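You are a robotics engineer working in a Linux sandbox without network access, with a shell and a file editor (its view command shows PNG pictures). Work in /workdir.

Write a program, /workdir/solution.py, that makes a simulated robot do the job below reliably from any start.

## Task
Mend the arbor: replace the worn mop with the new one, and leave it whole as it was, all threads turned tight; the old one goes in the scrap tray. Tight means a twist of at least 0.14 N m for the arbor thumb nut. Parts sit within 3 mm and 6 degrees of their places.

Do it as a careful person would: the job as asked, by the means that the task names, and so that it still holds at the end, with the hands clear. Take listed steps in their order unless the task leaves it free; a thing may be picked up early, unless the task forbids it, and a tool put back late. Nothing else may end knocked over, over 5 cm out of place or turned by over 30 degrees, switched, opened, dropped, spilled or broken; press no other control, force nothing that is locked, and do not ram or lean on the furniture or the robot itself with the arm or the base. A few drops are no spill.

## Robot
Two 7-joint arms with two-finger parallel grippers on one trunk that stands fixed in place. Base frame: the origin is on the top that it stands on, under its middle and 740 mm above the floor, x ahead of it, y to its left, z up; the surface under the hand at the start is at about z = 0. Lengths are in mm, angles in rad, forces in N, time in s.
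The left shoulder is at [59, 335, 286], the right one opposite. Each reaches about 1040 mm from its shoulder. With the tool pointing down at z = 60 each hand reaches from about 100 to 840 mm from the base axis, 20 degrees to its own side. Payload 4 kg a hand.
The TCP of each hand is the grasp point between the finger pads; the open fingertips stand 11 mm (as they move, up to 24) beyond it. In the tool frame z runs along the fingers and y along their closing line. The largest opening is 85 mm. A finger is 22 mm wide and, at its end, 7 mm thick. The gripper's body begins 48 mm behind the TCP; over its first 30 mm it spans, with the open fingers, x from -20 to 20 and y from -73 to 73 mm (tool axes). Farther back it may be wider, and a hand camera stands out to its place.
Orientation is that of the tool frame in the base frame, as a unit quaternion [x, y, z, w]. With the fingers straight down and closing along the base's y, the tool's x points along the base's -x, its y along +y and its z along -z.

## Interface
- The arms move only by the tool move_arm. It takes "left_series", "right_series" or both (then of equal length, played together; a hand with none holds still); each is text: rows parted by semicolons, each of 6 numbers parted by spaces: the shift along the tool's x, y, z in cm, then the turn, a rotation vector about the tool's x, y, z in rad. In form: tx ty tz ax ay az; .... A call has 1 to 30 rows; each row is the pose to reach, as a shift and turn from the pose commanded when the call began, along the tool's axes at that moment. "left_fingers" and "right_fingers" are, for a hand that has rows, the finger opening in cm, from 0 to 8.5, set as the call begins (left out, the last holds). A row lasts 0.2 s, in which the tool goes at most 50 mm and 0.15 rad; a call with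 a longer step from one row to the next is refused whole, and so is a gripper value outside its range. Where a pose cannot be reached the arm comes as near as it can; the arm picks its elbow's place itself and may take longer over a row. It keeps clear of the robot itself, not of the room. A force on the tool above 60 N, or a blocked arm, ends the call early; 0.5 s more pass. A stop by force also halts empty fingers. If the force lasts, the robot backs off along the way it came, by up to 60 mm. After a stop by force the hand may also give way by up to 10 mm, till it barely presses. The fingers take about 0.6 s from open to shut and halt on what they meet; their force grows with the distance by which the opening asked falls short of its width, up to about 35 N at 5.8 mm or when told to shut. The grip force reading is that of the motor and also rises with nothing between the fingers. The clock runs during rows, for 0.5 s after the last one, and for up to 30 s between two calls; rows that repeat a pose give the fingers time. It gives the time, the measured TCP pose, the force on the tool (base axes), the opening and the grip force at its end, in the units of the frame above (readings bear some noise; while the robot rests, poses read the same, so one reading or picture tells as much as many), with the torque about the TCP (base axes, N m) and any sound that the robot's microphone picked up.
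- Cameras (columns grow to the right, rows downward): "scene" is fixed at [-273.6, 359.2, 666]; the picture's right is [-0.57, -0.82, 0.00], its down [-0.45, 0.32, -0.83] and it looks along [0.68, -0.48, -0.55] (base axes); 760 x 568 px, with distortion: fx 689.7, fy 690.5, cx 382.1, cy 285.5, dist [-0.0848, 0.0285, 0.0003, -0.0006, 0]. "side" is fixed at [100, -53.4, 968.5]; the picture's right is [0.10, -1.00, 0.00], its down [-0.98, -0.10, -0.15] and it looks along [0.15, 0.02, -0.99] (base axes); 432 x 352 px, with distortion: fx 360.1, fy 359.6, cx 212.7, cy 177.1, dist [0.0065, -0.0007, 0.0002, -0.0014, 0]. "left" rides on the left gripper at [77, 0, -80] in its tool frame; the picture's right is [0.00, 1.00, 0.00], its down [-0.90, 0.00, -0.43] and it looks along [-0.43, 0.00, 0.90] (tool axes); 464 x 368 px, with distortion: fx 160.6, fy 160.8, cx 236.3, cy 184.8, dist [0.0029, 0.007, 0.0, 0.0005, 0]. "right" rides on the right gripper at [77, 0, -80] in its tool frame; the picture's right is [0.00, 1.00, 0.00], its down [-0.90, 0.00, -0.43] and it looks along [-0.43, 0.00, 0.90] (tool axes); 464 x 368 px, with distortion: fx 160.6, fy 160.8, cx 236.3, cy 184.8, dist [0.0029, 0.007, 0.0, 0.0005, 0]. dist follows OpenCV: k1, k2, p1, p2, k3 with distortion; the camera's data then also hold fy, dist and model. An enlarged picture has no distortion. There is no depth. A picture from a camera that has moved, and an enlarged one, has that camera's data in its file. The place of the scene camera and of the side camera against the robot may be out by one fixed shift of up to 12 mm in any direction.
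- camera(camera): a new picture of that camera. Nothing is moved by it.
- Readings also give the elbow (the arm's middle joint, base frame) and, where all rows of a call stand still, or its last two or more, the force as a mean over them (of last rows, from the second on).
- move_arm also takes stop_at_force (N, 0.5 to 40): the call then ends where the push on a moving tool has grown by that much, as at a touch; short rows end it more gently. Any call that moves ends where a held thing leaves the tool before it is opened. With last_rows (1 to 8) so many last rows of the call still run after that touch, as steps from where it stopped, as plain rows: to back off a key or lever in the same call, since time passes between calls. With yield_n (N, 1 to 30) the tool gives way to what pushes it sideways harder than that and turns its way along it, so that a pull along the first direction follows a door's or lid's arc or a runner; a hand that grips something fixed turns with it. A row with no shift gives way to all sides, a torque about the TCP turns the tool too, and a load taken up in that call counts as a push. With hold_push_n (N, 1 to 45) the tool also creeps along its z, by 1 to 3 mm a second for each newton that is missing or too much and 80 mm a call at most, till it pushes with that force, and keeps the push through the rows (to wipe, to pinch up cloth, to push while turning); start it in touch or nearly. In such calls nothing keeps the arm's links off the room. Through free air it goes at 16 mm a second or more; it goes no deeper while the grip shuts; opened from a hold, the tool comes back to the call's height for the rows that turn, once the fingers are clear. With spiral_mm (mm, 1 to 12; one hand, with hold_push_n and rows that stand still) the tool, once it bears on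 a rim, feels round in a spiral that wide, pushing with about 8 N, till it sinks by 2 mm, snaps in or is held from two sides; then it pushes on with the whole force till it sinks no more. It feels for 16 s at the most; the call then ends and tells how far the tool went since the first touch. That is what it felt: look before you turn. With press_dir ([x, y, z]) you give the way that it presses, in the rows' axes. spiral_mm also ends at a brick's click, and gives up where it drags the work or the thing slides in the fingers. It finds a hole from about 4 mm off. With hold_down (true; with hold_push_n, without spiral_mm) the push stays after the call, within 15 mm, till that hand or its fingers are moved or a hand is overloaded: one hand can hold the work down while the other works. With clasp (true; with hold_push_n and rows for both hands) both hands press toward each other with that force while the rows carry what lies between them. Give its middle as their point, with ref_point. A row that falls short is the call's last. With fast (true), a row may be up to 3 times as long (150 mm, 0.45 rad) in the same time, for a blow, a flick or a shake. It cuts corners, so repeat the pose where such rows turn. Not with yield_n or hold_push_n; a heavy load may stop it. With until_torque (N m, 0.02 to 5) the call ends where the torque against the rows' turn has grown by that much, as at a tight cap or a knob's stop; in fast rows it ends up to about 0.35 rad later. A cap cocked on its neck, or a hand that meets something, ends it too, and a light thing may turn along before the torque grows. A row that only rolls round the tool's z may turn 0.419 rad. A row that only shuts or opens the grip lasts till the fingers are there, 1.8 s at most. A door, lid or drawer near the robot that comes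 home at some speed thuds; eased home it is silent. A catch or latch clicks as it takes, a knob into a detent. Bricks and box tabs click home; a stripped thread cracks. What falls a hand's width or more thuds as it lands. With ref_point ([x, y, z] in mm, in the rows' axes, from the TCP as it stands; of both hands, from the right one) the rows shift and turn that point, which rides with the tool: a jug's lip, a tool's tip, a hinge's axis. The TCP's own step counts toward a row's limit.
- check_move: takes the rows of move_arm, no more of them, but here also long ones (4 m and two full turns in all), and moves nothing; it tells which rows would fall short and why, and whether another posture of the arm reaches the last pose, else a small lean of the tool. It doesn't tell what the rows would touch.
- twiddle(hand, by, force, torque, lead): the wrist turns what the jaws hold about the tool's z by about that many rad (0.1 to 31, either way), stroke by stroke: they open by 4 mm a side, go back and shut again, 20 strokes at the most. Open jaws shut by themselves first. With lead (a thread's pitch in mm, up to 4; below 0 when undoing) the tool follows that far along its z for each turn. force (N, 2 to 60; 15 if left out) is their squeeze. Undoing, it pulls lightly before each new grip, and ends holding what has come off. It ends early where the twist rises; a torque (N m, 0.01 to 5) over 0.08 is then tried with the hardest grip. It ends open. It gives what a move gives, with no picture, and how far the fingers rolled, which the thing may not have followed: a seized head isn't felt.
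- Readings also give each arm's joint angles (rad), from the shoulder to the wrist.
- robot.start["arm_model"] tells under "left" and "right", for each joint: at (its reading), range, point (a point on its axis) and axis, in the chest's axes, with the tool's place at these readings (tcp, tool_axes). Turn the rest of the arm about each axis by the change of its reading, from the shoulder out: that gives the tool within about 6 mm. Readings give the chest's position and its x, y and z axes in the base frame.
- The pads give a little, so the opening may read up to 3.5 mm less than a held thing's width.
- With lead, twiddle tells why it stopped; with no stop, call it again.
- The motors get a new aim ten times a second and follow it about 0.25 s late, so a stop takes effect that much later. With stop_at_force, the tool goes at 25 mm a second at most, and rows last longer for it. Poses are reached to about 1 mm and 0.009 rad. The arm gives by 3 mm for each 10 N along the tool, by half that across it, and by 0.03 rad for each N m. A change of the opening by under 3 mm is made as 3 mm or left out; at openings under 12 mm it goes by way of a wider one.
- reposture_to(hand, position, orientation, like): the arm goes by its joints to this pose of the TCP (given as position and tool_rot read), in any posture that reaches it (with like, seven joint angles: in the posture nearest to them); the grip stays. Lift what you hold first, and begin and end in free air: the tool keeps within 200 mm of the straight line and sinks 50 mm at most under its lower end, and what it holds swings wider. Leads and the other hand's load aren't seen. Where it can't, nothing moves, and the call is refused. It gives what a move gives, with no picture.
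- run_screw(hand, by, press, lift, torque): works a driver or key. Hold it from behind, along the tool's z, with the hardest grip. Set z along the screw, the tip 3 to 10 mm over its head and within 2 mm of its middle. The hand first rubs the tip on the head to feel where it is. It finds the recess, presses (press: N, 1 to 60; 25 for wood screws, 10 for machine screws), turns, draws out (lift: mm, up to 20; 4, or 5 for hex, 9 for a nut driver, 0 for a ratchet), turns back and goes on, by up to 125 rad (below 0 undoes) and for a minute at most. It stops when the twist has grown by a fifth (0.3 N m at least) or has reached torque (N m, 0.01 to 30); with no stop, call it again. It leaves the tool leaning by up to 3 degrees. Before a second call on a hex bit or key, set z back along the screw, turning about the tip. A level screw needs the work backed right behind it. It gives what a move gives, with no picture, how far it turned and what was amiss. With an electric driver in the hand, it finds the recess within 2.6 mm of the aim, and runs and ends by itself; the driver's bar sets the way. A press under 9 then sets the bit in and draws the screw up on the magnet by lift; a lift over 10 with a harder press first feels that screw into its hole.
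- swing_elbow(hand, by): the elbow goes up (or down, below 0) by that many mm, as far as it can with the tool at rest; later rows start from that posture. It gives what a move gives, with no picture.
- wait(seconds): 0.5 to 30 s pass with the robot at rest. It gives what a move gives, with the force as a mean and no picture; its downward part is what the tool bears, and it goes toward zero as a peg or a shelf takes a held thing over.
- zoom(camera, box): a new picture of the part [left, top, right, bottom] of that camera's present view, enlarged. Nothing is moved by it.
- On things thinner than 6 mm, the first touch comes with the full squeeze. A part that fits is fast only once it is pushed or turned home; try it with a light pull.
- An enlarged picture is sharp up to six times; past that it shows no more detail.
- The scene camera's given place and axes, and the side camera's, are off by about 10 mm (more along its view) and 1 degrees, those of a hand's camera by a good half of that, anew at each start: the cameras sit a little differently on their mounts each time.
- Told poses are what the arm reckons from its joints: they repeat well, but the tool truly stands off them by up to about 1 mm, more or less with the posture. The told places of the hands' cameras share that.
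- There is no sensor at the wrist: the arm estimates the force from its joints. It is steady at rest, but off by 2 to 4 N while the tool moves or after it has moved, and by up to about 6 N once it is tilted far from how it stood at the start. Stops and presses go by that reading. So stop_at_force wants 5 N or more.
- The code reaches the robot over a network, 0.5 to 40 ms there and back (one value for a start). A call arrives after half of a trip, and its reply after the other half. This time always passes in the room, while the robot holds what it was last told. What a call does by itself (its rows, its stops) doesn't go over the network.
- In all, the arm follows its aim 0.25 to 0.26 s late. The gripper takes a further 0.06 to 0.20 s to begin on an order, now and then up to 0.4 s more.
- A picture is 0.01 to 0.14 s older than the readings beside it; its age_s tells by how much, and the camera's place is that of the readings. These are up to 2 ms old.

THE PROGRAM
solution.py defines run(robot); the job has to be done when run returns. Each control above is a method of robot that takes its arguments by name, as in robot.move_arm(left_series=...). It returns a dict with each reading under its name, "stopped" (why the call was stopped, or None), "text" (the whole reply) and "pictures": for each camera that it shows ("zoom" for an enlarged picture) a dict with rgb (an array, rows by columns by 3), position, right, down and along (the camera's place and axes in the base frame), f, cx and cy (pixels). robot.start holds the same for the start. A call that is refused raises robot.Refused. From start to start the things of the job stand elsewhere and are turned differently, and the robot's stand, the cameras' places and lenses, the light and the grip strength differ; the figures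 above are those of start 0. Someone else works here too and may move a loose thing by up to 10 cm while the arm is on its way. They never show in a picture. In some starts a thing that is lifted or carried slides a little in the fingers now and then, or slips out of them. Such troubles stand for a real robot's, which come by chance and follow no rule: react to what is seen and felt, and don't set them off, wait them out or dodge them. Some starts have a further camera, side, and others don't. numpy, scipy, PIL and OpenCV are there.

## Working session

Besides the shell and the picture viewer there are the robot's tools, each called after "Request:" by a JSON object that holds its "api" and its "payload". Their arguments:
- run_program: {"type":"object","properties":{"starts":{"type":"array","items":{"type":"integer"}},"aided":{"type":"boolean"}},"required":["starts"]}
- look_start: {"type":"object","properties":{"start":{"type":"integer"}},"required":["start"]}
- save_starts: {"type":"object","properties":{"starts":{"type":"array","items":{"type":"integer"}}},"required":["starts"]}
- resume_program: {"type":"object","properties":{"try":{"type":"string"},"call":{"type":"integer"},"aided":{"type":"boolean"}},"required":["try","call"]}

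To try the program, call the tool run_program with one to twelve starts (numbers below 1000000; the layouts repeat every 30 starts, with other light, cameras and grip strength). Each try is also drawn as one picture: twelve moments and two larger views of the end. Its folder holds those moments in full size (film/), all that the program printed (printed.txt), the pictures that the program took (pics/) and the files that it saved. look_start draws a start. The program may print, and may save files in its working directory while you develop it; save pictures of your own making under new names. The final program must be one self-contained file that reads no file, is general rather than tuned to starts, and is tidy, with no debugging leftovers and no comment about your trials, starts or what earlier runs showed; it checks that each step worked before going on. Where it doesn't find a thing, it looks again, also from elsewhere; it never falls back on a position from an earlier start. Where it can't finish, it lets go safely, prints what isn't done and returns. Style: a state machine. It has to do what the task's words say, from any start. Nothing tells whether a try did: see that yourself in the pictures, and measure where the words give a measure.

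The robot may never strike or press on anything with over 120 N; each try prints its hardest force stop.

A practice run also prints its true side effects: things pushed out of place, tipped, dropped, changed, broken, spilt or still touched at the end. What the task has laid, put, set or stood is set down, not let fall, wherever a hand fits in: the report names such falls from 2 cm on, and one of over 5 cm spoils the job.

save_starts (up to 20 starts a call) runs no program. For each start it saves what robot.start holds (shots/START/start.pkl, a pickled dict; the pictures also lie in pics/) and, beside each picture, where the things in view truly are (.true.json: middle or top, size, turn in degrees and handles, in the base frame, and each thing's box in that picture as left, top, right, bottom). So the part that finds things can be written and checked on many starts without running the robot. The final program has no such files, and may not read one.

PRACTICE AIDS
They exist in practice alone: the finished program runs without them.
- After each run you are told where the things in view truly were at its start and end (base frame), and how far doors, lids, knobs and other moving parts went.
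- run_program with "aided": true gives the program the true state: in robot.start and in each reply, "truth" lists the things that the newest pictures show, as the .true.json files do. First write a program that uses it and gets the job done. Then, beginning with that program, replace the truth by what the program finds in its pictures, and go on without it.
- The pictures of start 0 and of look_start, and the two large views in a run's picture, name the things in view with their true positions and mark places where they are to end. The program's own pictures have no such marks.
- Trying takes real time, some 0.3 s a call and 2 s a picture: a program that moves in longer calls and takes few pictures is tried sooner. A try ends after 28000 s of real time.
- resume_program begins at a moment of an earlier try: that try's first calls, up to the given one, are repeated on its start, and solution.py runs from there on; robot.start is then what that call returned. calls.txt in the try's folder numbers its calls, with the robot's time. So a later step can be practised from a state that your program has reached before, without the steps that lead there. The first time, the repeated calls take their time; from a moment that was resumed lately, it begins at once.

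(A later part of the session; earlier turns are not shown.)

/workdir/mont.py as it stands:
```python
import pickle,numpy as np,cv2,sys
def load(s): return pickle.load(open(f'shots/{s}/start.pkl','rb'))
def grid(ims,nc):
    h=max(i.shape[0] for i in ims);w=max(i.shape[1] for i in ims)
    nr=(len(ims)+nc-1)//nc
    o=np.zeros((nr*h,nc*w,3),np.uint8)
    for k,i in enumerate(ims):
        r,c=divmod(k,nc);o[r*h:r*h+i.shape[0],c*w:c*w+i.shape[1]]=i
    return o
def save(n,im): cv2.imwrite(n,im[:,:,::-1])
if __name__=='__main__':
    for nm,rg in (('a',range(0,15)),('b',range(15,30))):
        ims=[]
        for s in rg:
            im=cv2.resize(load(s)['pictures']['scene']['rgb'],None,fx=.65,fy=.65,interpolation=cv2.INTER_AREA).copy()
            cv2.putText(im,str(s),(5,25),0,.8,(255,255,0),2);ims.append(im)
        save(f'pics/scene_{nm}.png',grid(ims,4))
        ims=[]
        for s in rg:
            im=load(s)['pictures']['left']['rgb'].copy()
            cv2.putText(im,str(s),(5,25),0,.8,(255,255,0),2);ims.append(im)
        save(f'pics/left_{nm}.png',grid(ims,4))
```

```bash
cd /workdir; d=$(ls -d runs/* | tail -1); cut -c1-170 $d/printed.txt
```

```text
wait {'seconds': 0.5} t 22.7 [228.6 -31.9 155.1] rot [-0.38  0.25 89.84] F [0.5, -0.6, 1.3] M [0.14, 0.29, 0.05] gap 28.8 39.9 j7 0.483 | None []
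[ 76.47  -0.23 -80.36] [-0.43 -0.    0.9 ] [-0.  1.  0.]
 -0.06 yaw 93.0 [228.6 -31.9 155.1] [0.8, 0.7, 1.0] Mz -0.17 nut -102.0 [228.0, -32.0, 136.0] base -105.0 None []
 -0.06 yaw 96.3 [228.6 -31.9 155.1] [1.1, 0.1, 0.1] Mz -0.32 nut -99.0 [228.0, -32.0, 136.0] base -105.0 None []
 -0.06 yaw 99.6 [228.7 -31.9 155.1] [1.5, -0.6, 0.1] Mz -0.18 nut -95.0 [228.0, -32.0, 136.0] base -105.0 None []
 -0.06 yaw 103.2 [228.7 -31.9 155.1] [2.7, 1.9, -0.2] Mz -0.11 nut -92.0 [228.0, -32.0, 136.0] base -105.0 None []
 -0.06 yaw 106.8 [228.8 -31.9 155.1] [1.7, 3.5, -1.1] Mz 0.09 nut -88.0 [228.0, -32.0, 136.0] base -105.0 None []
 -0.06 yaw 110.2 [228.8 -31.9 155.2] [2.6, 2.9, 0.7] Mz -0.26 nut -85.0 [228.0, -32.0, 136.0] base -105.0 None []
 -0.06 yaw 113.8 [228.9 -31.9 155.2] [3.2, 2.8, 0.2] Mz -0.12 nut -81.0 [228.0, -32.0, 136.0] base -105.0 None []
 -0.06 yaw 117.1 [228.9 -31.9 155.2] [4.4, 3.0, 0.7] Mz -0.02 nut -78.0 [228.0, -32.0, 136.0] base -105.0 None []
 -0.06 yaw 120.8 [229.  -31.9 155.2] [2.7, 2.6, -0.2] Mz -0.23 nut -74.0 [228.0, -32.0, 136.0] base -105.0 None []
 -0.06 yaw 124.2 [229.  -31.9 155.2] [0.3, 1.8, -0.7] Mz 0.03 nut -71.0 [228.0, -32.0, 136.0] base -105.0 None []
 -0.06 yaw 127.8 [229.  -31.9 155.2] [3.8, 3.8, 0.8] Mz 0.0 nut -68.0 [228.0, -32.0, 136.0] base -105.0 None []
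 -0.06 yaw 131.1 [229.  -31.8 155.2] [2.6, 2.7, 0.3] Mz -0.04 nut -64.0 [228.0, -32.0, 136.0] base -105.0 None []
 -0.60 yaw 165.5 [229.1 -31.5 155.3] [1.9, 1.1, 0.8] Mz 0.03 nut -30.0 [228.0, -32.0, 136.0] base -105.0 None []
  0.40 yaw 142.7 [229.  -31.7 155.2] [3.5, 2.1, 1.4] Mz 0.08 nut -53.0 [228.0, -32.0, 136.0] base -105.0 None []
  0.06 yaw 139.1 [229.  -31.8 155.2] [3.7, 2.1, 0.6] Mz 0.1 nut -56.0 [228.0, -32.0, 136.0] base -105.0 None []
  0.06 yaw 135.7 [228.9 -31.8 155.2] [2.4, 2.7, 0.4] Mz -0.07 nut -60.0 [228.0, -32.0, 136.0] base -105.0 None []
  0.06 yaw 132.5 [228.9 -31.9 155.2] [2.0, 3.5, 0.7] Mz 0.08 nut -63.0 [228.0, -32.0, 136.0] base -105.0 None []
  0.06 yaw 128.8 [228.9 -31.9 155.1] [2.6, 3.1, 1.1] Mz -0.03 nut -66.0 [228.0, -32.0, 136.0] base -105.0 None []
  0.06 yaw 125.5 [228.8 -31.9 155.1] [3.1, 3.0, 1.2] Mz -0.05 nut -70.0 [228.0, -32.0, 136.0] base -105.0 None []
  0.06 yaw 121.8 [229.  -32.3 155. ] [1.9, 3.3, 0.9] Mz -0.01 nut -73.0 [228.0, -32.0, 136.0] base -105.0 None []
  0.06 yaw 118.6 [229.  -32.3 155. ] [3.7, 2.3, 0.9] Mz 0.12 nut -77.0 [228.0, -32.0, 136.0] base -105.0 None []
  0.06 yaw 115.1 [228.9 -32.3 155. ] [2.8, 3.7, -1.0] Mz 0.11 nut -80.0 [228.0, -32.0, 136.0] base -105.0 None []
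  0.06 yaw 111.8 [228.9 -32.3 155. ] [2.5, 3.9, -0.5] Mz 0.19 nut -83.0 [228.0, -32.0, 136.0] base -105.0 None []
  0.06 yaw 108.2 [228.9 -32.4 155. ] [2.5, 3.6, 0.8] Mz 0.03 nut -87.0 [228.0, -32.0, 136.0] base -105.0 None []
  0.06 yaw 104.7 [228.9 -32.4 154.9] [3.4, 1.5, -1.1] Mz 0.1 nut -90.0 [228.0, -32.0, 136.0] base -105.0 None []
  0.06 yaw 101.6 [228.9 -32.4 154.9] [1.8, -0.3, -0.9] Mz 0.13 nut -93.0 [228.0, -32.0, 136.0] base -105.0 None []
  0.06 yaw 97.9 [228.8 -32.4 154.9] [1.2, -1.0, 0.4] Mz 0.26 nut -97.0 [228.0, -32.0, 136.0] base -105.0 None []
  0.06 yaw 94.8 [228.8 -32.4 154.9] [-0.5, -0.7, -0.4] Mz 0.27 nut -100.0 [228.0, -32.0, 136.0] base -105.0 None []
  0.06 yaw 91.5 [228.7 -32.3 154.9] [0.2, -0.5, 0.0] Mz 0.28 nut -103.0 [228.0, -32.0, 136.0] base -105.0 None []
  0.06 yaw 88.3 [228.7 -32.3 154.9] [-0.3, 0.2, 1.1] Mz 0.39 nut -105.0 [228.0, -32.0, 136.0] base -105.0 None []
  0.06 yaw 85.1 [228.6 -32.2 154.9] [-0.2, 1.1, -0.5] Mz 0.53 nut -105.0 [228.0, -32.0, 136.0] base -105.0 None []
  0.06 yaw 81.2 [228.6 -32.1 154.8] [2.5, 3.0, -0.4] Mz 0.43 nut -105.0 [228.0, -32.0, 136.0] base -105.0 None []
  0.06 yaw 77.8 [228.3 -32.6 154.8] [0.8, -0.1, -0.7] Mz 0.19 nut -105.0 [228.0, -32.0, 136.0] base -105.0 None []
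  0.06 yaw 74.2 [228.3 -32.3 154.8] [1.5, -0.3, -0.3] Mz 0.14 nut -105.0 [228.0, -32.0, 136.0] base -105.0 None []
  0.06 yaw 70.6 [228.2 -32.4 154.8] [-0.1, 0.6, -1.9] Mz 0.23 nut -105.0 [228.0, -32.0, 136.0] base -105.0 None []
  0.06 yaw 67.2 [228.2 -32.3 154.8] [0.4, 0.8, 0.5] Mz 0.09 nut -105.0 [228.0, -32.0, 136.0] base -105.0 None []
  0.06 yaw 63.3 [228.2 -32.2 154.8] [0.8, 0.2, -0.2] Mz 0.01 nut -105.0 [228.0, -32.0, 136.0] base -105.0 None []
  0.06 yaw 60.4 [228.1 -32.3 154.8] [0.5, 0.1, 0.7] Mz 0.14 nut -105.0 [228.0, -32.0, 136.0] base -105.0 None []
  0.06 yaw 57.5 [228.4 -31.9 154.8] [0.1, 1.9, 0.5] Mz 0.4 nut -105.0 [228.0, -32.0, 136.0] base -105.0 None []
  0.06 yaw 53.7 [228.1 -32.3 154.8] [1.3, 1.5, 0.1] Mz 0.46 nut -105.0 [228.0, -32.0, 136.0] base -105.0 None []
 -0.06 yaw 56.5 [228.2 -32.4 154.8] [0.8, 1.1, -0.7] Mz -0.02 nut -105.0 [228.0, -32.0, 136.0] base -105.0 None []
 -0.06 yaw 59.5 [228.2 -32.4 154.8] [1.8, -1.0, 0.1] Mz -0.3 nut -105.0 [228.0, -32.0, 136.0] base -105.0 None []
 -0.06 yaw 62.9 [228.3 -32.4 154.8] [2.0, 1.1, -0.1] Mz -0.23 nut -102.0 [228.0, -32.0, 136.0] base -105.0 None []
move_arm {} t 91.1 [228.3 -32.4 154.8] rot [-0.12  0.24 63.03] F [2.1, 0.3, -2.9] M [-0.21, 0.29, -0.16] gap 28.8 39.3 j7 0.89 | None []
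   TRUTH [(' arbor', [228.0, -32.0, 70.0], -105.0, 0), ('mb nut', [228.0, -32.0, 136.0], -102.0, 0)]
move_arm {} t 92.5 [228.3 -32.4 154.8] rot [-0.12  0.24 63.09] F [2.1, 0.2, -6.5] M [-0.2, 0.29, -0.14] gap 28.8 39.5 j7 0.89 | None []
   TRUTH [(' arbor', [228.0, -32.0, 70.0], -105.0, 0), ('mb nut', [228.0, -32.0, 136.0], -102.0, 0)]
move_arm {} t 93.8 [228.3 -32.4 154.8] rot [-0.12  0.24 63.09] F [2.1, 0.1, -9.9] M [-0.21, 0.27, -0.11] gap 28.8 40.3 j7 0.888 | None []
   TRUTH [(' arbor', [228.0, -32.0, 70.0], -105.0, 0), ('mb nut', [228.0, -32.0, 136.0], -102.0, 0)]
move_arm {} t 95.1 [228.3 -32.4 154.8] rot [-0.24  0.24 63.18] F [2.1, -0.1, -13.2] M [-0.24, 0.28, -0.07] gap 28.8 39.5 j7 0.887 | None []
   TRUTH [(' arbor', [228.0, -32.0, 70.0], -105.0, 0), ('mb nut', [228.0, -32.0, 136.0], -102.0, 0)]
move_arm {} t 96.4 [228.3 -32.4 154.8] rot [-0.24  0.24 63.18] F [2.2, -0.2, -15.3] M [-0.24, 0.28, -0.05] gap 28.8 39.4 j7 0.888 | None []
   TRUTH [(' arbor', [228.0, -32.0, 70.0], -105.0, 0), ('mb nut', [228.0, -32.0, 136.0], -102.0, 0)]
move_arm {} t 97.7 [228.3 -32.4 155. ] rot [-0.12  0.36 63.34] F [2.6, -0.9, -17.3] M [-0.23, 0.29, -0.03] gap 28.8 40.2 j7 0.887 | None []
   TRUTH [(' arbor', [228.0, -32.0, 70.0], -105.0, 0), ('mb nut', [228.0, -32.0, 136.0], -102.0, 0)]
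move_arm {} t 99.0 [228.1 -32.4 156.1] rot [-0.12  0.36 63.34] F [2.8, -0.5, -17.7] M [-0.09, 0.37, 0.03] gap 28.8 39.7 j7 0.887 | None []
   TRUTH [(' arbor', [228.0, -32.0, 70.0], -105.0, 0), ('mb nut', [228.0, -32.0, 136.0], -102.0, 0)]
move_arm {} t 100.3 [228.3 -32.2 157.3] rot [ 0.    0.24 63.34] F [2.2, -1.1, -20.9] M [-0.09, 0.29, 0.01] gap 28.8 39.5 j7 0.887 | None []
   TRUTH [(' arbor', [228.0, -32.0, 70.0], -105.0, 0), ('mb nut', [228.0, -32.0, 136.0], -102.0, 0)]
move_arm {} t 101.6 [228.4 -32.1 158.3] rot [ 0.    0.24 63.34] F [1.7, -1.9, -20.5] M [-0.14, 0.27, -0.03] gap 28.8 40.3 j7 0.887 | None []
   TRUTH [(' arbor', [228.0, -32.0, 70.0], -105.0, 0), ('mb nut', [228.0, -32.0, 136.0], -102.0, 0)]
```

```bash
cd /workdir; cat > chk.py <<'E'
import pickle,numpy as np
from scipy.spatial.transform import Rotation as R
np.set_printoptions(precision=2,suppress=True,linewidth=200)
for run in ('004','007','008'):
  L=pickle.load(open(f'runs/{run}_start9/log.pkl','rb'))
  for i,l in enumerate(L):
    if l['tag']=='scene': continue
    p,M=l['pose']; c=l['pic']
    C=np.array([c['right'],c['down'],c['along']]).T
    C0=np.array([[0,1,0],[-.903,0,-.43],[-.43,0,.903]]).T
    print(run,i,l['tag'].ljust(16),p,M.T@(c['position']-p),R.from_matrix(M.T@C@C0.T).as_rotvec(degrees=True),c['f'],c['cx'],c['cy'],c['rgb'].shape,c.get('fy'))
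E
python3 chk.py; python3 - <<'E'
import pickle,numpy as np
from scipy.spatial.transform import Rotation as R
np.set_printoptions(precision=2,suppress=True,linewidth=200)
for s in range(30):
    d=pickle.load(open(f'/workdir/shots/{s}/start.pkl','rb')); c=d['pictures']['left']; M=R.from_quat(d['left_tool_rot']).as_matrix()
    print(s,M.T@(c['position']-d['left_position']),M.T@c['along'],M.T@c['right'],c['f'],c['fy'],c['cx'],c['cy'],c['dist'],c['rgb'].shape,d['left_joint angles'][6])
E
```

```text
004 0 full             [227.4 -31.9 259.6] [ 76.6    0.35 -80.7 ] [-0.04 -0.11  0.07] 160.6 236.3 184.8 (368, 464, 3) 160.8
004 1 nut              [227.4 -31.9 259.6] [ 76.6    0.35 -80.7 ] [-0.04 -0.11  0.07] 1306.9 238.4 295.0 (374, 464, 3) None
004 2 full             [228.8 -32.  190.3] [ 76.34   0.55 -80.55] [ 0.   -0.04  0.01] 160.6 236.3 184.8 (368, 464, 3) 160.8
004 3 nut              [228.8 -32.  190.3] [ 76.34   0.55 -80.55] [ 0.   -0.04  0.01] 920.3 236.5 122.8 (374, 464, 3) None
004 4 full             [227.6 -32.  189.8] [ 76.2   -0.49 -80.5 ] [0.06 0.01 0.05] 160.6 236.3 184.8 (368, 464, 3) 160.8
004 5 nut              [227.6 -32.  189.8] [ 76.2   -0.49 -80.5 ] [0.06 0.01 0.06] 932.2 239.6 116.1 (374, 464, 3) None
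004 6 full             [228.3 -31.7 190.9] [ 77.56  -0.56 -80.64] [-0.01 -0.02 -0.01] 160.6 236.3 184.8 (368, 464, 3) 160.8
004 7 nut              [228.3 -31.7 190.9] [ 77.56  -0.56 -80.64] [-0.01 -0.02 -0.  ] 931.3 233.8 116.1 (374, 464, 3) None
004 8 full             [228.1 -31.9 175.8] [ 76.61  -0.58 -80.39] [-0.01 -0.06  0.1 ] 160.6 236.3 184.8 (368, 464, 3) 160.8
004 9 nut              [228.1 -31.9 175.8] [ 76.61  -0.68 -80.39] [-0.02 -0.06  0.1 ] 856.9 236.4 76.7 (374, 464, 3) None
004 10 full             [228.1 -31.5 154.8] [ 76.53  -0.16 -80.79] [ 0.12 -0.04  0.12] 160.6 236.3 184.8 (368, 464, 3) 160.8
007 0 nut in hand      [228.3 -31.8 200.3] [ 76.42   0.77 -80.56] [0.02 0.02 0.04] 856.9 241.5 -30.1 (374, 464, 3) None
007 3 nut on table     [350.5  40.2  60.3] [ 76.59   0.59 -80.64] [-0.03 -0.14  0.03] 932.2 239.6 110.3 (374, 464, 3) None
007 4 collar on arbor  [229.  -31.7 185.3] [ 76.29   0.43 -80.85] [ 0.   -0.1   0.03] 847.5 238.8 143.6 (374, 464, 3) None
007 6 collar gripped   [227.7 -31.9 139.9] [ 76.04   0.55 -80.75] [ 0.03 -0.02 -0.03] 642.7 237.3 46.4 (374, 464, 3) None
007 7 collar in hand   [228.5 -31.9 190.2] [ 76.34   0.55 -80.65] [-0.03 -0.02  0.07] 642.7 237.3 46.4 (374, 464, 3) None
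007 9 collar on table  [349.4 -39.7  60.8] [ 76.34   0.39 -80.55] [-0.01 -0.04 -0.01] 932.2 239.6 107.5 (374, 464, 3) None
007 10 flange on arbor  [228.4 -32.3 184.8] [ 76.34   0.55 -80.65] [ 0.03 -0.01  0.03] 837.7 236.1 144.1 (374, 464, 3) None
007 12 flange gripped   [228.8 -31.7 130. ] [ 76.3    0.46 -80.9 ] [-0.01 -0.04  0.01] 642.7 237.3 46.4 (374, 464, 3) None
007 13 flange in hand   [227.7 -31.9 191.1] [ 76.4    0.36 -80.5 ] [ 0.05 -0.09 -0.01] 642.7 237.3 46.4 (374, 464, 3) None
007 15 flange on table  [ 364.3 -114.8   59.9] [ 76.28   0.12 -80.71] [-0.06 -0.06 -0.04] 932.2 239.6 104.5 (374, 464, 3) None
007 16 worn on arbor    [228.2 -32.2 184.5] [ 76.22   0.48 -80.66] [0.02 0.03 0.02] 837.7 241.5 141.4 (374, 464, 3) None
007 18 worn gripped     [228.  -32.  111.8] [ 76.4    0.44 -80.6 ] [-0.   -0.05  0.07] 642.7 237.3 46.4 (374, 464, 3) None
007 19 worn in hand     [228.4 -31.7 190.2] [ 76.6    0.54 -80.4 ] [ 0.01 -0.07  0.07] 642.7 237.3 46.4 (374, 464, 3) None
007 21 tray             [ 263.1 -214.5  189.7] [ 76.14   0.57 -80.25] [ 0.   -0.02 -0.  ] 730.7 237.9 310.7 (374, 464, 3) None
007 22 spindle          [227.5 -32.4 185.2] [ 76.32   0.49 -80.7 ] [-0.02 -0.06  0.07] 837.7 236.1 138.9 (374, 464, 3) None
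007 24 full             [227.5 -32.4 185.2] [ 76.32   0.49 -80.7 ] [-0.02 -0.06  0.07] 160.6 236.3 184.8 (368, 464, 3) 160.8
008 0 new              [340.2 169.   83. ] [ 76.56   0.86 -80.45] [-0.01 -0.14  0.12] 768.7 235.7 171.5 (374, 464, 3) None
008 1 new              [350.4 169.   62.1] [ 76.5    0.72 -80.52] [-0.05 -0.07  0.07] 690.2 233.3 130.2 (374, 464, 3) None
008 2 new              [343.4 168.7  28. ] [ 76.38   0.72 -80.86] [ 0.01 -0.09  0.05] 548.3 233.0 61.9 (374, 464, 3) None
008 3 new in hand      [339.8 170.  203. ] [ 76.22   0.22 -80.8 ] [ 0.   -0.06  0.11] 529.0 234.8 49.8 (374, 464, 3) None
008 4 new over         [227.9 -31.3 167.6] [ 76.49   0.4  -80.54] [ 0.03 -0.13 -0.04] 544.2 234.7 56.1 (374, 464, 3) None
008 5 new seated       [228.7 -31.7 143. ] [ 76.49   0.4  -80.44] [-0.05 -0.13  0.01] 544.2 234.7 56.1 (374, 464, 3) None
008 6 new on arbor     [226.9 -32.  200.5] [ 76.26   0.65 -80.51] [-0.03 -0.11  0.02] 909.5 233.7 177.0 (374, 464, 3) None
008 7 flange over      [229.3 -32.7 170.3] [ 76.4   0.4 -80.2] [-0.04 -0.09  0.08] 544.2 234.7 57.7 (374, 464, 3) None
008 8 flange seated    [229.2 -32.5 166.1] [ 76.2    0.46 -80.6 ] [ 0.04 -0.1   0.05] 544.2 234.7 57.7 (374, 464, 3) None
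008 9 flange on arbor  [227.9 -31.1 200.7] [ 76.54   0.7  -80.55] [ 0.01 -0.04  0.08] 908.6 239.4 182.9 (374, 464, 3) None
008 10 collar over      [227.7 -31.4 172.1] [ 76.28   0.55 -80.74] [-0.03 -0.09 -0.  ] 544.2 234.7 56.1 (374, 464, 3) None
008 11 collar seated    [227.8 -31.3 171.8] [ 76.28   0.61 -80.74] [ 0.05 -0.09  0.01] 544.2 234.7 56.1 (374, 464, 3) None
008 12 collar on arbor  [227.7 -31.3 200.7] [ 76.65   0.66 -80.46] [-0.04 -0.1   0.08] 920.3 236.5 179.9 (374, 464, 3) None
008 13 nut over         [228.9 -31.8 172.4] [ 77.32   0.44 -80.59] [-0.13 -0.01 -0.02] 544.2 234.7 57.7 (374, 464, 3) None
0 [ 76.74  -1.04 -80.86] [-0.43 -0.    0.9 ] [0. 1. 0.] 160.6 160.8 236.3 184.8 [0.   0.01 0.   0.   0.  ] (368, 464, 3) 2.456
1 [ 77.24   0.75 -80.55] [-0.43  0.    0.9 ] [ 0.  1. -0.] 160.6 160.8 236.3 184.8 [0.   0.01 0.   0.   0.  ] (368, 464, 3) 2.588
2 [ 76.36  -0.24 -80.55] [-0.43 -0.    0.9 ] [-0.  1.  0.] 160.6 160.8 236.3 184.8 [0.   0.01 0.   0.   0.  ] (368, 464, 3) 2.471
3 [ 77.     0.65 -80.8 ] [-0.43 -0.    0.9 ] [0. 1. 0.] 160.6 160.8 236.3 184.8 [0.   0.01 0.   0.   0.  ] (368, 464, 3) 2.414
4 [ 77.9  -0.9 -80.9] [-0.43  0.    0.9 ] [ 0.  1. -0.] 160.6 160.8 236.3 184.8 [0.   0.01 0.   0.   0.  ] (368, 464, 3) -2.583
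5 [ 77.04  -0.55 -80.65] [-0.43  0.    0.9 ] [-0.  1. -0.] 160.6 160.8 236.3 184.8 [0.   0.01 0.   0.   0.  ] (368, 464, 3) 2.447
6 [ 77.    -0.95 -80.4 ] [-0.43 -0.    0.9 ] [-0.  1.  0.] 160.6 160.8 236.3 184.8 [0.   0.01 0.   0.   0.  ] (368, 464, 3) 2.63
7 [ 77.7    0.46 -80.7 ] [-0.43  0.    0.9 ] [-0.  1. -0.] 160.6 160.8 236.3 184.8 [0.   0.01 0.   0.   0.  ] (368, 464, 3) 2.396
8 [ 76.94  -0.74 -80.56] [-0.43 -0.    0.9 ] [0. 1. 0.] 160.6 160.8 236.3 184.8 [0.   0.01 0.   0.   0.  ] (368, 464, 3) 2.45
9 [ 76.2    0.41 -81.2 ] [-0.43 -0.    0.9 ] [-0.  1.  0.] 160.6 160.8 236.3 184.8 [0.   0.01 0.   0.   0.  ] (368, 464, 3) 2.421
10 [ 76.64  -0.75 -80.65] [-0.43 -0.    0.9 ] [0. 1. 0.] 160.6 160.8 236.3 184.8 [0.   0.01 0.   0.   0.  ] (368, 464, 3) 2.452
11 [ 76.5  -0.8 -80.4] [-0.43  0.    0.9 ] [ 0.  1. -0.] 160.6 160.8 236.3 184.8 [0.   0.01 0.   0.   0.  ] (368, 464, 3) 2.548
12 [ 76.7    0.89 -80.8 ] [-0.43 -0.    0.9 ] [-0.  1.  0.] 160.6 160.8 236.3 184.8 [0.   0.01 0.   0.   0.  ] (368, 464, 3) 2.468
13 [ 76.6   -0.35 -80.6 ] [-0.43  0.    0.9 ] [-0.  1. -0.] 160.6 160.8 236.3 184.8 [0.   0.01 0.   0.   0.  ] (368, 464, 3) 2.477
14 [ 76.6    0.75 -80.8 ] [-0.43  0.    0.9 ] [ 0.  1. -0.] 160.6 160.8 236.3 184.8 [0.   0.01 0.   0.   0.  ] (368, 464, 3) 2.564
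15 [ 76.2   0.8 -80.9] [-0.43  0.    0.9 ] [ 0.  1. -0.] 160.6 160.8 236.3 184.8 [0.   0.01 0.   0.   0.  ] (368, 464, 3) 2.454
16 [ 76.5   -0.65 -80.4 ] [-0.43 -0.    0.9 ] [-0.  1.  0.] 160.6 160.8 236.3 184.8 [0.   0.01 0.   0.   0.  ] (368, 464, 3) 2.45
17 [ 76.3   0.  -80.5] [-0.43 -0.    0.9 ] [-0.  1.  0.] 160.6 160.8 236.3 184.8 [0.   0.01 0.   0.   0.  ] (368, 464, 3) -2.557
18 [ 76.5   0.6 -80.8] [-0.43 -0.    0.9 ] [-0.  1.  0.] 160.6 160.8 236.3 184.8 [0.   0.01 0.   0.   0.  ] (368, 464, 3) 2.505
19 [ 76.46   0.79 -80.95] [-0.43  0.    0.9 ] [0. 1. 0.] 160.6 160.8 236.3 184.8 [0.   0.01 0.   0.   0.  ] (368, 464, 3) 2.524
20 [ 77.24   0.35 -80.55] [-0.43 -0.    0.9 ] [-0.  1.  0.] 160.6 160.8 236.3 184.8 [0.   0.01 0.   0.   0.  ] (368, 464, 3) 2.553
21 [ 76.2   0.7 -80.7] [-0.43  0.    0.9 ] [ 0.  1. -0.] 160.6 160.8 236.3 184.8 [0.   0.01 0.   0.   0.  ] (368, 464, 3) 2.421
22 [ 75.9   -0.21 -80.5 ] [-0.43  0.    0.9 ] [ 0.  1. -0.] 160.6 160.8 236.3 184.8 [0.   0.01 0.   0.   0.  ] (368, 464, 3) 2.677
23 [ 76.1   -0.54 -80.7 ] [-0.43  0.    0.9 ] [0. 1. 0.] 160.6 160.8 236.3 184.8 [0.   0.01 0.   0.   0.  ] (368, 464, 3) 2.569
24 [ 75.84   0.66 -80.65] [-0.43 -0.    0.9 ] [-0.  1.  0.] 160.6 160.8 236.3 184.8 [0.   0.01 0.   0.   0.  ] (368, 464, 3) -2.459
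25 [ 77.3  -0.7 -80.7] [-0.43  0.    0.9 ] [ 0.  1. -0.] 160.6 160.8 236.3 184.8 [0.   0.01 0.   0.   0.  ] (368, 464, 3) 2.428
26 [ 77.8    0.36 -80.8 ] [-0.43  0.    0.9 ] [0. 1. 0.] 160.6 160.8 236.3 184.8 [0.   0.01 0.   0.   0.  ] (368, 464, 3) 2.389
27 [ 76.94   0.78 -80.76] [-0.43  0.    0.9 ] [ 0.  1. -0.] 160.6 160.8 236.3 184.8 [0.   0.01 0.   0.   0.  ] (368, 464, 3) 2.473
28 [ 76.04  -0.4  -80.85] [-0.43 -0.    0.9 ] [-0.  1.  0.] 160.6 160.8 236.3 184.8 [0.   0.01 0.   0.   0.  ] (368, 464, 3) 2.793
29 [ 77.84   0.69 -80.75] [-0.43  0.    0.9 ] [ 0.  1. -0.] 160.6 160.8 236.3 184.8 [0.   0.01 0.   0.   0.  ] (368, 464, 3) 2.457
```

```bash
cd /workdir; python3 - <<'E'
import pickle,cv2,numpy as np
from mont import grid,save
L4=pickle.load(open('runs/004_start9/log.pkl','rb'));L7=pickle.load(open('runs/007_start9/log.pkl','rb'));L8=pickle.load(open('runs/008_start9/log.pkl','rb'))
def crop(l,c,h,g=1):
    im=l['pic']['rgb'][max(0,c[1]-h):c[1]+h,c[0]-h:c[0]+h]
    im=(255*(im/255.)**g).astype(np.uint8)
    return cv2.resize(im,(620,620),interpolation=cv2.INTER_CUBIC)
save('pics/a.png',grid([crop(L4[9],(252,200),115),crop(L7[0],(262,175),125),crop(L7[7],(252,200),80,.5),crop(L7[9],(255,205),90,.5),crop(L7[13],(252,190),100),crop(L7[22],(260,190),90)],3))
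E
```

```text
(no output)
```

View /workdir/pics/a.png

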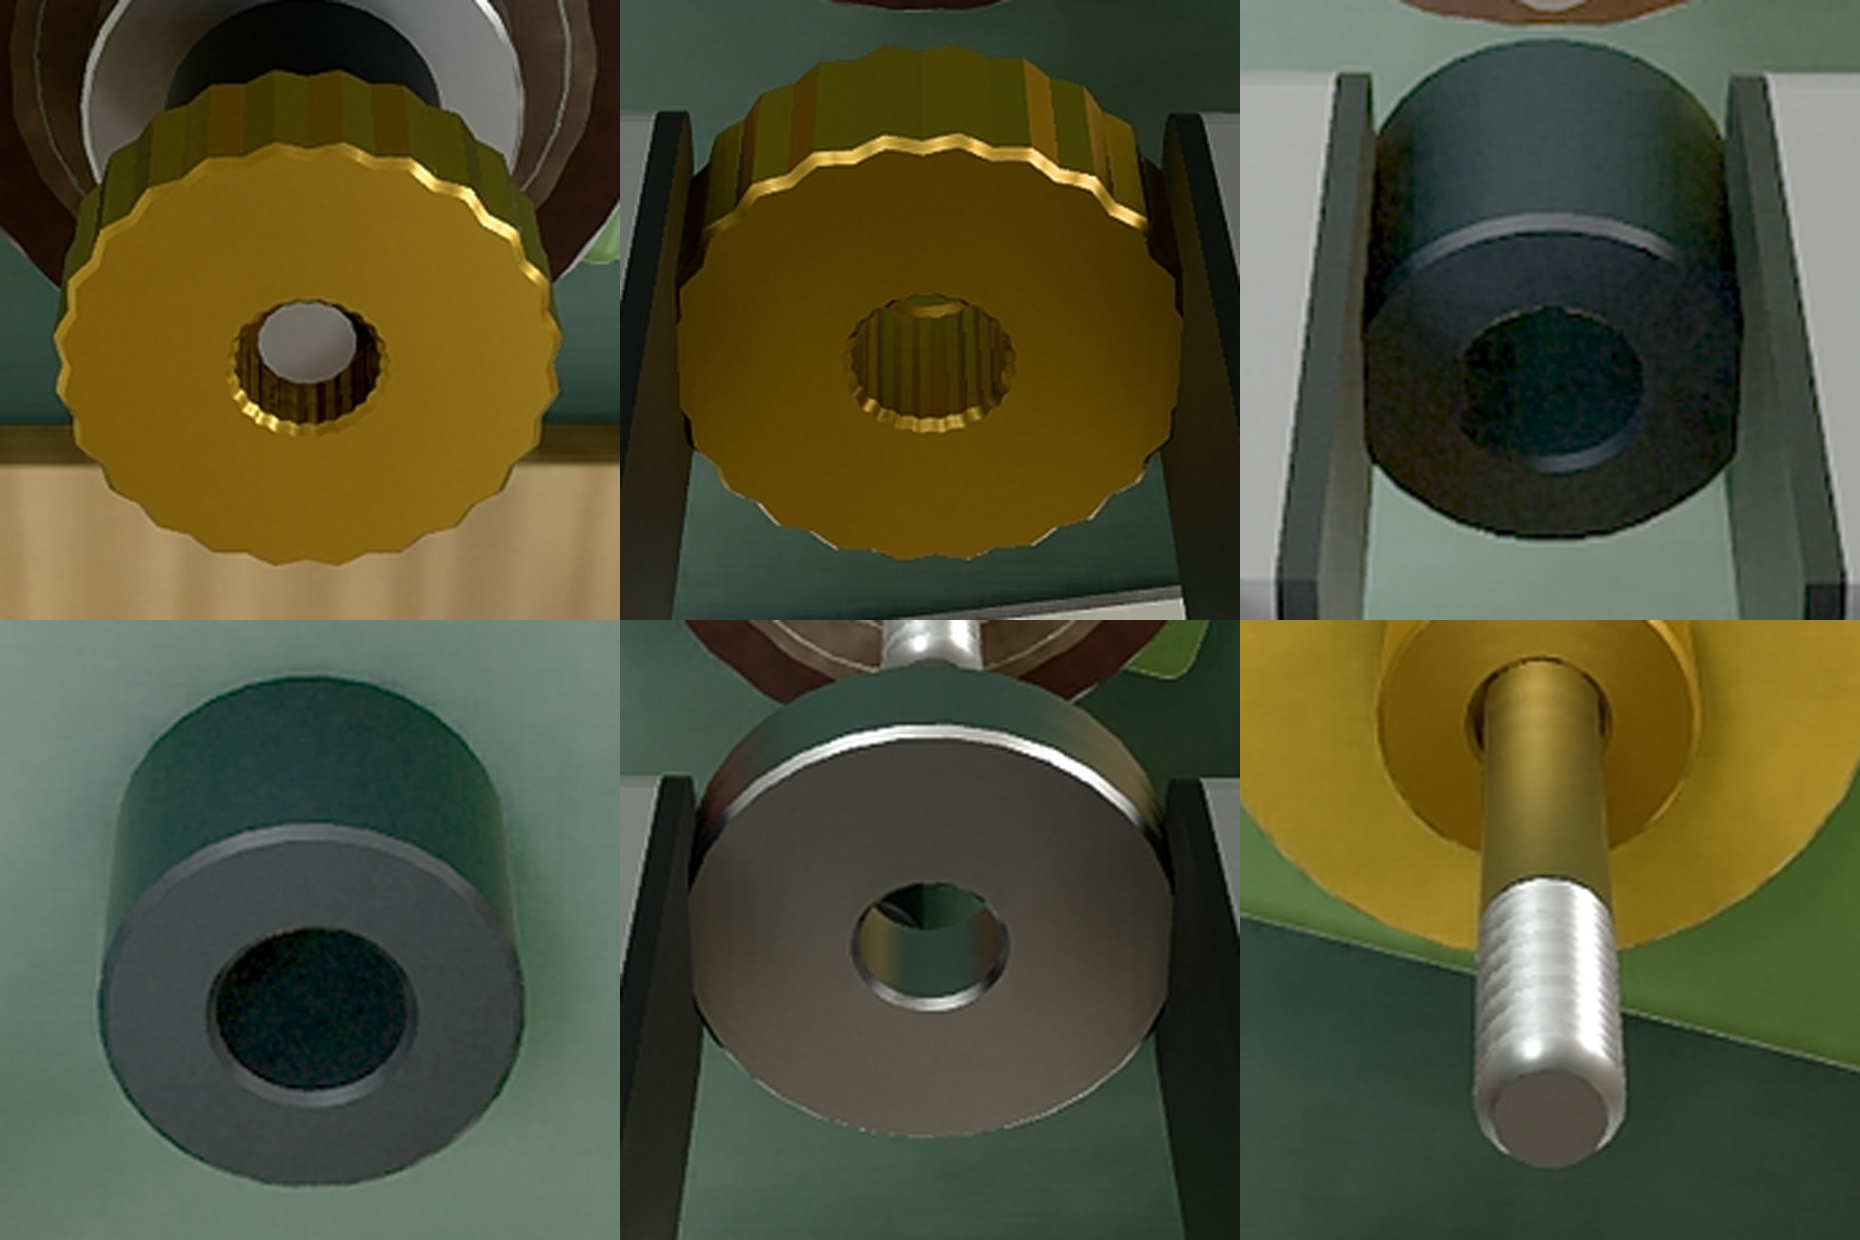

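```bash
mkdir -p /workdir/src; cd /workdir; cat > src/10_vision.py <<'E'
# ---------------------------------------------------------------- geometry

UP = np.array([0.0, 0.0, 1.0])
CAMERA_PLACE = np.array([77.0, 0.0, -80.0])         # nominal, in the tool frame
CAMERA_AXES = np.array([[0.0, 1.0, 0.0],            # right, down, along
                        [-0.9027, 0.0, -0.4303],
                        [-0.4303, 0.0, 0.9027]])


def unit(v):
    return np.asarray(v, float) / np.linalg.norm(v)


def rotation(vector):
    return Rotation.from_rotvec(vector).as_matrix()


def lean(axis):
    """The angle of an axis against the vertical, in degrees."""
    return math.degrees(math.acos(min(1.0, abs(axis[2]))))


def tool_axes(yaw, normal=UP):
    """The tool pointing against `normal`; at yaw 0 its camera is on the robot's side."""
    upright = rotation(UP * yaw) @ np.diag([-1.0, 1.0, -1.0])
    hinge = np.cross(UP, normal)
    sine = np.linalg.norm(hinge)
    if sine < 1e-6:
        return upright
    return rotation(hinge / sine * math.atan2(sine, normal[2])) @ upright


def at(xy, z):
    return np.array([xy[0], xy[1], z], float)


class View:
    """An undistorted hand-camera picture and the tool pose that it was taken from."""

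    def __init__(self, picture, tcp, mount):
        told = np.array([picture["right"], picture["down"], picture["along"]])
        self.rgb = picture["rgb"]
        self.focal = picture["f"]
        self.principal = np.array([picture["cx"], picture["cy"]])
        self.tcp = np.array(tcp, float)
        self.tool = Rotation.from_matrix(told.T @ CAMERA_AXES).as_matrix()
        self.set_mount(mount)

    def set_mount(self, mount):
        self.place, self.axes = camera_pose(self.tcp, self.tool, mount)

    def project(self, points):
        local = (np.asarray(points) - self.place) @ self.axes.T
        return self.principal + self.focal * local[..., :2] / np.maximum(local[..., 2:], 1.0)

    def scale(self, point):
        """Pixels per mm at a point."""
        return self.focal / ((point - self.place) @ self.axes[2])

    def top_view(self, corner, shape, z, cell):
        """The picture laid on the level plane z: rows run along x, columns along y."""
        i, j = np.mgrid[:shape[0], :shape[1]]
        plane = np.stack([corner[0] + i * cell, corner[1] + j * cell, np.full(i.shape, z)], -1)
        pixels = self.project(plane).astype(np.float32)
        image = self.rgb.astype(np.float32)
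        shrink = cell * self.scale(plane[shape[0] // 2, shape[1] // 2])
        if shrink > 1.3:
            image = cv2.GaussianBlur(image, (0, 0), min(3.0, 0.4 * shrink))
        top = cv2.remap(image, pixels, None, cv2.INTER_LINEAR, borderMode=cv2.BORDER_REPLICATE)
        return top, self.shows(pixels)

    def shows(self, pixels):
        return np.all((pixels >= 1) & (pixels <= np.array(self.rgb.shape[1::-1]) - 2), -1)


def camera_pose(tcp, tool, mount):
    """Place and axes of the hand camera; `mount` is its shift and turn off the nominal."""
    return tcp + tool @ (CAMERA_PLACE + mount[:3]), CAMERA_AXES @ rotation(mount[3:]).T @ tool.T


# ---------------------------------------------------------------- finding round parts by their edges

Fit = namedtuple("Fit", "top axis score")


def outline(edges, top, axis, eye):
    """Points and tangents of the edges of a round part, as seen from `eye`.

    An edge is (kind, radius, depth under the top face): a whole "ring", the "near" or
    "far" half of one, or the two "sides" of the wall between two depths.
    """
    towards = eye - top
    front = unit(towards - axis * (towards @ axis) + 1e-6)
    side = np.cross(axis, front)
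    points, tangents = [], []
    for kind, radius, depth in edges:
        if kind == "sides":
            depths = np.arange(depth[0], depth[1], 0.7)[:, None]
            for sign in (-1, 1):
                points.append(top + sign * radius * side - depths * axis)
                tangents.append(np.tile(axis, (len(depths), 1)))
            continue
        start, span = {"ring": (0, 360), "near": (-75, 150), "far": (100, 160)}[kind]
        count = int(np.clip(radius * 8, 48, 120) * span / 360)
        angle = np.radians(start + span * (np.arange(count) + 0.5) / count)[:, None]
        points.append(top - depth * axis + radius * (np.cos(angle) * front + np.sin(angle) * side))
        tangents.append(np.cos(angle) * side - np.sin(angle) * front)
    return np.vstack(points), np.vstack(tangents)


def edge_field(image, blur):
    """Edge strength (0 to 1) times the doubled edge direction, as a complex number a pixel."""
    tone = cv2.GaussianBlur(np.log(image.astype(np.float32) + 12), (0, 0), blur)
    across = cv2.Sobel(tone, cv2.CV_32F, 1, 0) / 8
    down = cv2.Sobel(tone, cv2.CV_32F, 0, 1) / 8
    field = np.sum((across + 1j * down) ** 2, -1)
    size = np.abs(field)
    floor = max(0.04 / blur, 2.5 * math.sqrt(np.percentile(size, 35)))
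    return field / (size + 1e-9) * (size / (size + floor ** 2))


def search_level(view, edges, around, reach, count=1):
    """The likeliest places of an upright part whose top lies level with `around`."""
    radius = max(edge[1] for edge in edges)
    cell = max(0.3, 1.0 / view.scale(around), reach / 250)
    points, tangents = outline(edges, around, UP, view.place)

    def on_plane(p):
        rays = p - view.place
        return (view.place + rays * (around[2] - view.place[2]) / rays[:, 2:] - around)[:, :2] / cell

    spots = on_plane(points)
    along = on_plane(points + 0.1 * tangents) - spots
    normal = (along[:, 0] - 1j * along[:, 1]) / np.hypot(*along.T)
    half = int(np.abs(spots).max()) + 2
    kernel = np.zeros((2 * half + 1,) * 2, complex)
    np.add.at(kernel, tuple((np.round(spots).astype(int) + half).T), normal ** 2 / len(spots))

    size = int(reach / cell) + half
    corner = around[:2] - size * cell
    top, seen = view.top_view(corner, (2 * size + 1,) * 2, around[2], cell)
    field = edge_field(top, 1.0) * seen
    score = sum(cv2.filter2D(f.astype(np.float32), -1, k.astype(np.float32))
                for f, k in ((field.real, kernel.real), (field.imag, kernel.imag)))
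    score = cv2.GaussianBlur(score, (0, 0), max(0.6, 0.025 * radius / cell))[half:-half, half:-half]
    found = []
    for _ in range(count):
        i, j = np.unravel_index(score.argmax(), score.shape)
        found.append(Fit(at(corner + (np.array([i, j]) + half) * cell, around[2]), UP, float(score[i, j])))
        cv2.circle(score, (int(j), int(i)), int(max(3.0, 0.3 * radius) / cell), -1.0, -1)
    return found


def refine(view, edges, top, axis, freedom, slack=1.0, visible=None):
    """Pull the part's outline onto the picture's edges.

    `freedom` holds how far (mm) the top may go along the base's x, y and z, and how far (rad)
    the axis may lean; `slack` is how far (mm) the outline may be off to begin with.
    """
    if not hasattr(view, "field"):
        view.field = edge_field(view.rgb, 1.0)
    top, axis = np.array(top, float), unit(axis)
    stiffness = 1.0 / np.maximum(np.array([*freedom, freedom[3]]), 1e-5) ** 2
    moved = np.zeros(5)
    score = 0.0
    for spread in np.r_[np.geomspace(max(1.0, slack * view.scale(top)), 0.9, 9), 0.9, 0.9]:
        points, tangents = outline(edges, top, axis, view.place)
        pixels = view.project(points)
        keep = view.shows(pixels) & (visible(points) if visible else True)
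        if keep.sum() < 0.4 * len(points):
            return Fit(top, axis, 0.0)
        points, tangents, pixels = points[keep], tangents[keep], pixels[keep]
        along = view.project(points + 0.05 * tangents) - pixels
        normal = along[:, ::-1] * [1, -1] / np.hypot(*along.T)[:, None]

        offsets = np.linspace(-2.5, 2.5, 21) * spread
        probes = (pixels[:, None] + offsets[None, :, None] * normal[:, None]).astype(np.float32)
        found = (cv2.remap(view.field.real, probes, None, cv2.INTER_LINEAR)
                 + 1j * cv2.remap(view.field.imag, probes, None, cv2.INTER_LINEAR))
        match = np.maximum(0, (found * (normal[:, :1] - 1j * normal[:, 1:]) ** 2).real)
        score = float(match[:, 10].mean())
        pull = match ** 2 * np.exp(-0.5 * (offsets / spread) ** 2)
        weight = pull.max(1)
        error = (pull @ offsets) / (pull.sum(1) + 1e-6)

        hinges = [unit(np.cross(axis, [0.3, 1, 0.1]))]
        hinges.append(np.cross(axis, hinges[0]))
        motions = [np.broadcast_to(e, points.shape) for e in np.eye(3)]
        motions += [np.cross(hinge, points - top) for hinge in hinges]
        slope = np.stack([((view.project(points + 0.01 * m) - pixels) * normal).sum(1) / 0.01
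                          for m in motions], 1)
        weighted = slope.T * weight / (10 * spread ** 2)
        step = np.linalg.solve(weighted @ slope + np.diag(stiffness),
                               weighted @ (1.6 * error) - stiffness * moved)
        moved += step
        top = top + step[:3]
        axis = rotation(step[3] * hinges[0] + step[4] * hinges[1]) @ axis
    return Fit(top, axis, score)


def solve_mount(sightings, height):
    """The camera's mount and the place of one fixed point, from views of that point.

    A sighting is (view, the point in that camera's axes). Returns the mount, the point and
    the miss of each sighting in mm.
    """
    def misses(x):
        out = []
        for view, seen in sightings:
            place, axes = camera_pose(view.tcp, view.tool, x[:6])
            miss = axes @ (at(x[6:], height) - place) - seen
            ray = unit(seen)
            out.append(miss - 0.9 * ray * (miss @ ray))
        return np.array(out)

    def residuals(x):
        return np.r_[misses(x).ravel() / 0.25, x[:3] / 12, x[3:6] / 0.02]

    view, seen = sightings[0]
    first = np.r_[np.zeros(6), (view.place + view.axes.T @ seen)[:2]]
    x = least_squares(residuals, first, loss="soft_l1", x_scale=[1, 1, 1, 0.01, 0.01, 0.01, 1, 1]).x
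    return x[:6], at(x[6:], height), np.linalg.norm(misses(x), axis=1)
E
cat > src/00_head.py <<'E'
import math
from collections import namedtuple

import cv2
import numpy as np
from scipy.optimize import least_squares
from scipy.spatial.transform import Rotation

E
cat > t1.py <<'E'
import pickle
exec(open('src/00_head.py').read()+open('src/10_vision.py').read())
from mont import grid,save
np.set_printoptions(precision=2,suppress=True,linewidth=200)
L4=pickle.load(open('runs/004_start9/log.pkl','rb'));L7=pickle.load(open('runs/007_start9/log.pkl','rb'));L8=pickle.load(open('runs/008_start9/log.pkl','rb'))
NUT=[('ring',14.7,0.5),('near',14.2,0),('ring',4.85,0),('near',14.7,8.5)]
def draw(v,edges,f):
    im=cv2.resize(v.rgb,None,fx=2,fy=2,interpolation=cv2.INTER_CUBIC)
    for p in v.project(outline(edges,f.top,f.axis,v.place)[0]): cv2.circle(im,(int(p[0]*2+.5+.5),int(p[1]*2+.5+.5)),1,(255,0,255),-1)
    return im
if __name__=='__main__':
  mount=np.zeros(6)
  for it in range(2):
    S=[];ims=[]
    for i in (1,3,5,7,9):
        v=View(L4[i]['pic'],L4[i]['pose'][0],mount)
        c=search_level(v,NUT,np.array([228,-32,143.]),15,2)
        f=refine(v,NUT,c[0].top,UP,(5,5,10,0))
        print(c[0],c[1].score,f); ims.append(draw(v,NUT,f))
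        S.append((v,v.axes@(f.top-v.place)))
    mount,P,m=solve_mount(S,143); print(mount[:3],np.degrees(mount[3:]),P,m)
  save('pics/a.png',grid(ims[1:],2))
E
python3 t1.py
```

```text
Fit(top=array([231.3, -27.5, 143. ]), axis=array([0., 0., 1.]), score=0.7631062865257263) 0.49579331278800964 Fit(top=array([230.47, -27.39, 145.8 ]), axis=array([ 0., -0.,  1.]), score=0.7906487730014902)
Fit(top=array([230.4, -28.4, 143. ]), axis=array([0., 0., 1.]), score=0.7533601522445679) 0.4270608723163605 Fit(top=array([229.83, -28.46, 143.9 ]), axis=array([ 0., -0.,  1.]), score=0.7786964076499806)
Fit(top=array([225.6, -30.2, 143. ]), axis=array([0., 0., 1.]), score=0.7051665186882019) 0.41853567957878113 Fit(top=array([225.74, -30.46, 143.87]), axis=array([0., 0., 1.]), score=0.703051181156368)
Fit(top=array([226.8, -34.4, 143. ]), axis=array([0., 0., 1.]), score=0.827170193195343) 0.41399475932121277 Fit(top=array([227.15, -34.27, 143.51]), axis=array([-0.,  0.,  1.]), score=0.8284947007513095)
Fit(top=array([225.6, -30.2, 143. ]), axis=array([0., 0., 1.]), score=0.6941562294960022) 0.4209120273590088 Fit(top=array([225.73, -30.41, 143.82]), axis=array([0., 0., 1.]), score=0.7068403982070911)
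[-1.48 -1.03 -0.65] [ 0.87  1.18 -0.01] [228.6  -31.39 143.  ] [0.2  0.06 0.22 0.11 0.15]
Fit(top=array([228.6, -31.4, 143. ]), axis=array([0., 0., 1.]), score=0.7678003311157227) 0.5000779032707214 Fit(top=array([228.17, -31.39, 144.06]), axis=array([0., 0., 1.]), score=0.7704530132971742)
Fit(top=array([228.6, -31.4, 143. ]), axis=array([0., 0., 1.]), score=0.7519874572753906) 0.4280063509941101 Fit(top=array([228.93, -31.43, 142.48]), axis=array([0., 0., 1.]), score=0.7739410591129302)
Fit(top=array([228.6, -31.7, 143. ]), axis=array([0., 0., 1.]), score=0.7013242244720459) 0.41846877336502075 Fit(top=array([228.7 , -31.39, 142.43]), axis=array([-0.,  0.,  1.]), score=0.6856838957431416)
Fit(top=array([228.6, -31.4, 143. ]), axis=array([0., 0., 1.]), score=0.8205386996269226) 0.41004982590675354 Fit(top=array([228.  , -31.29, 141.98]), axis=array([-0., -0.,  1.]), score=0.8202910575714891)
Fit(top=array([228.3, -31.4, 143. ]), axis=array([0., 0., 1.]), score=0.6926323771476746) 0.4178037643432617 Fit(top=array([228.45, -30.95, 142.28]), axis=array([-0.,  0.,  1.]), score=0.6889285815113831)
[-0.99 -1.04 -1.06] [ 0.86  1.08 -0.01] [228.59 -31.4  143.  ] [0.18 0.07 0.25 0.12 0.16]
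```

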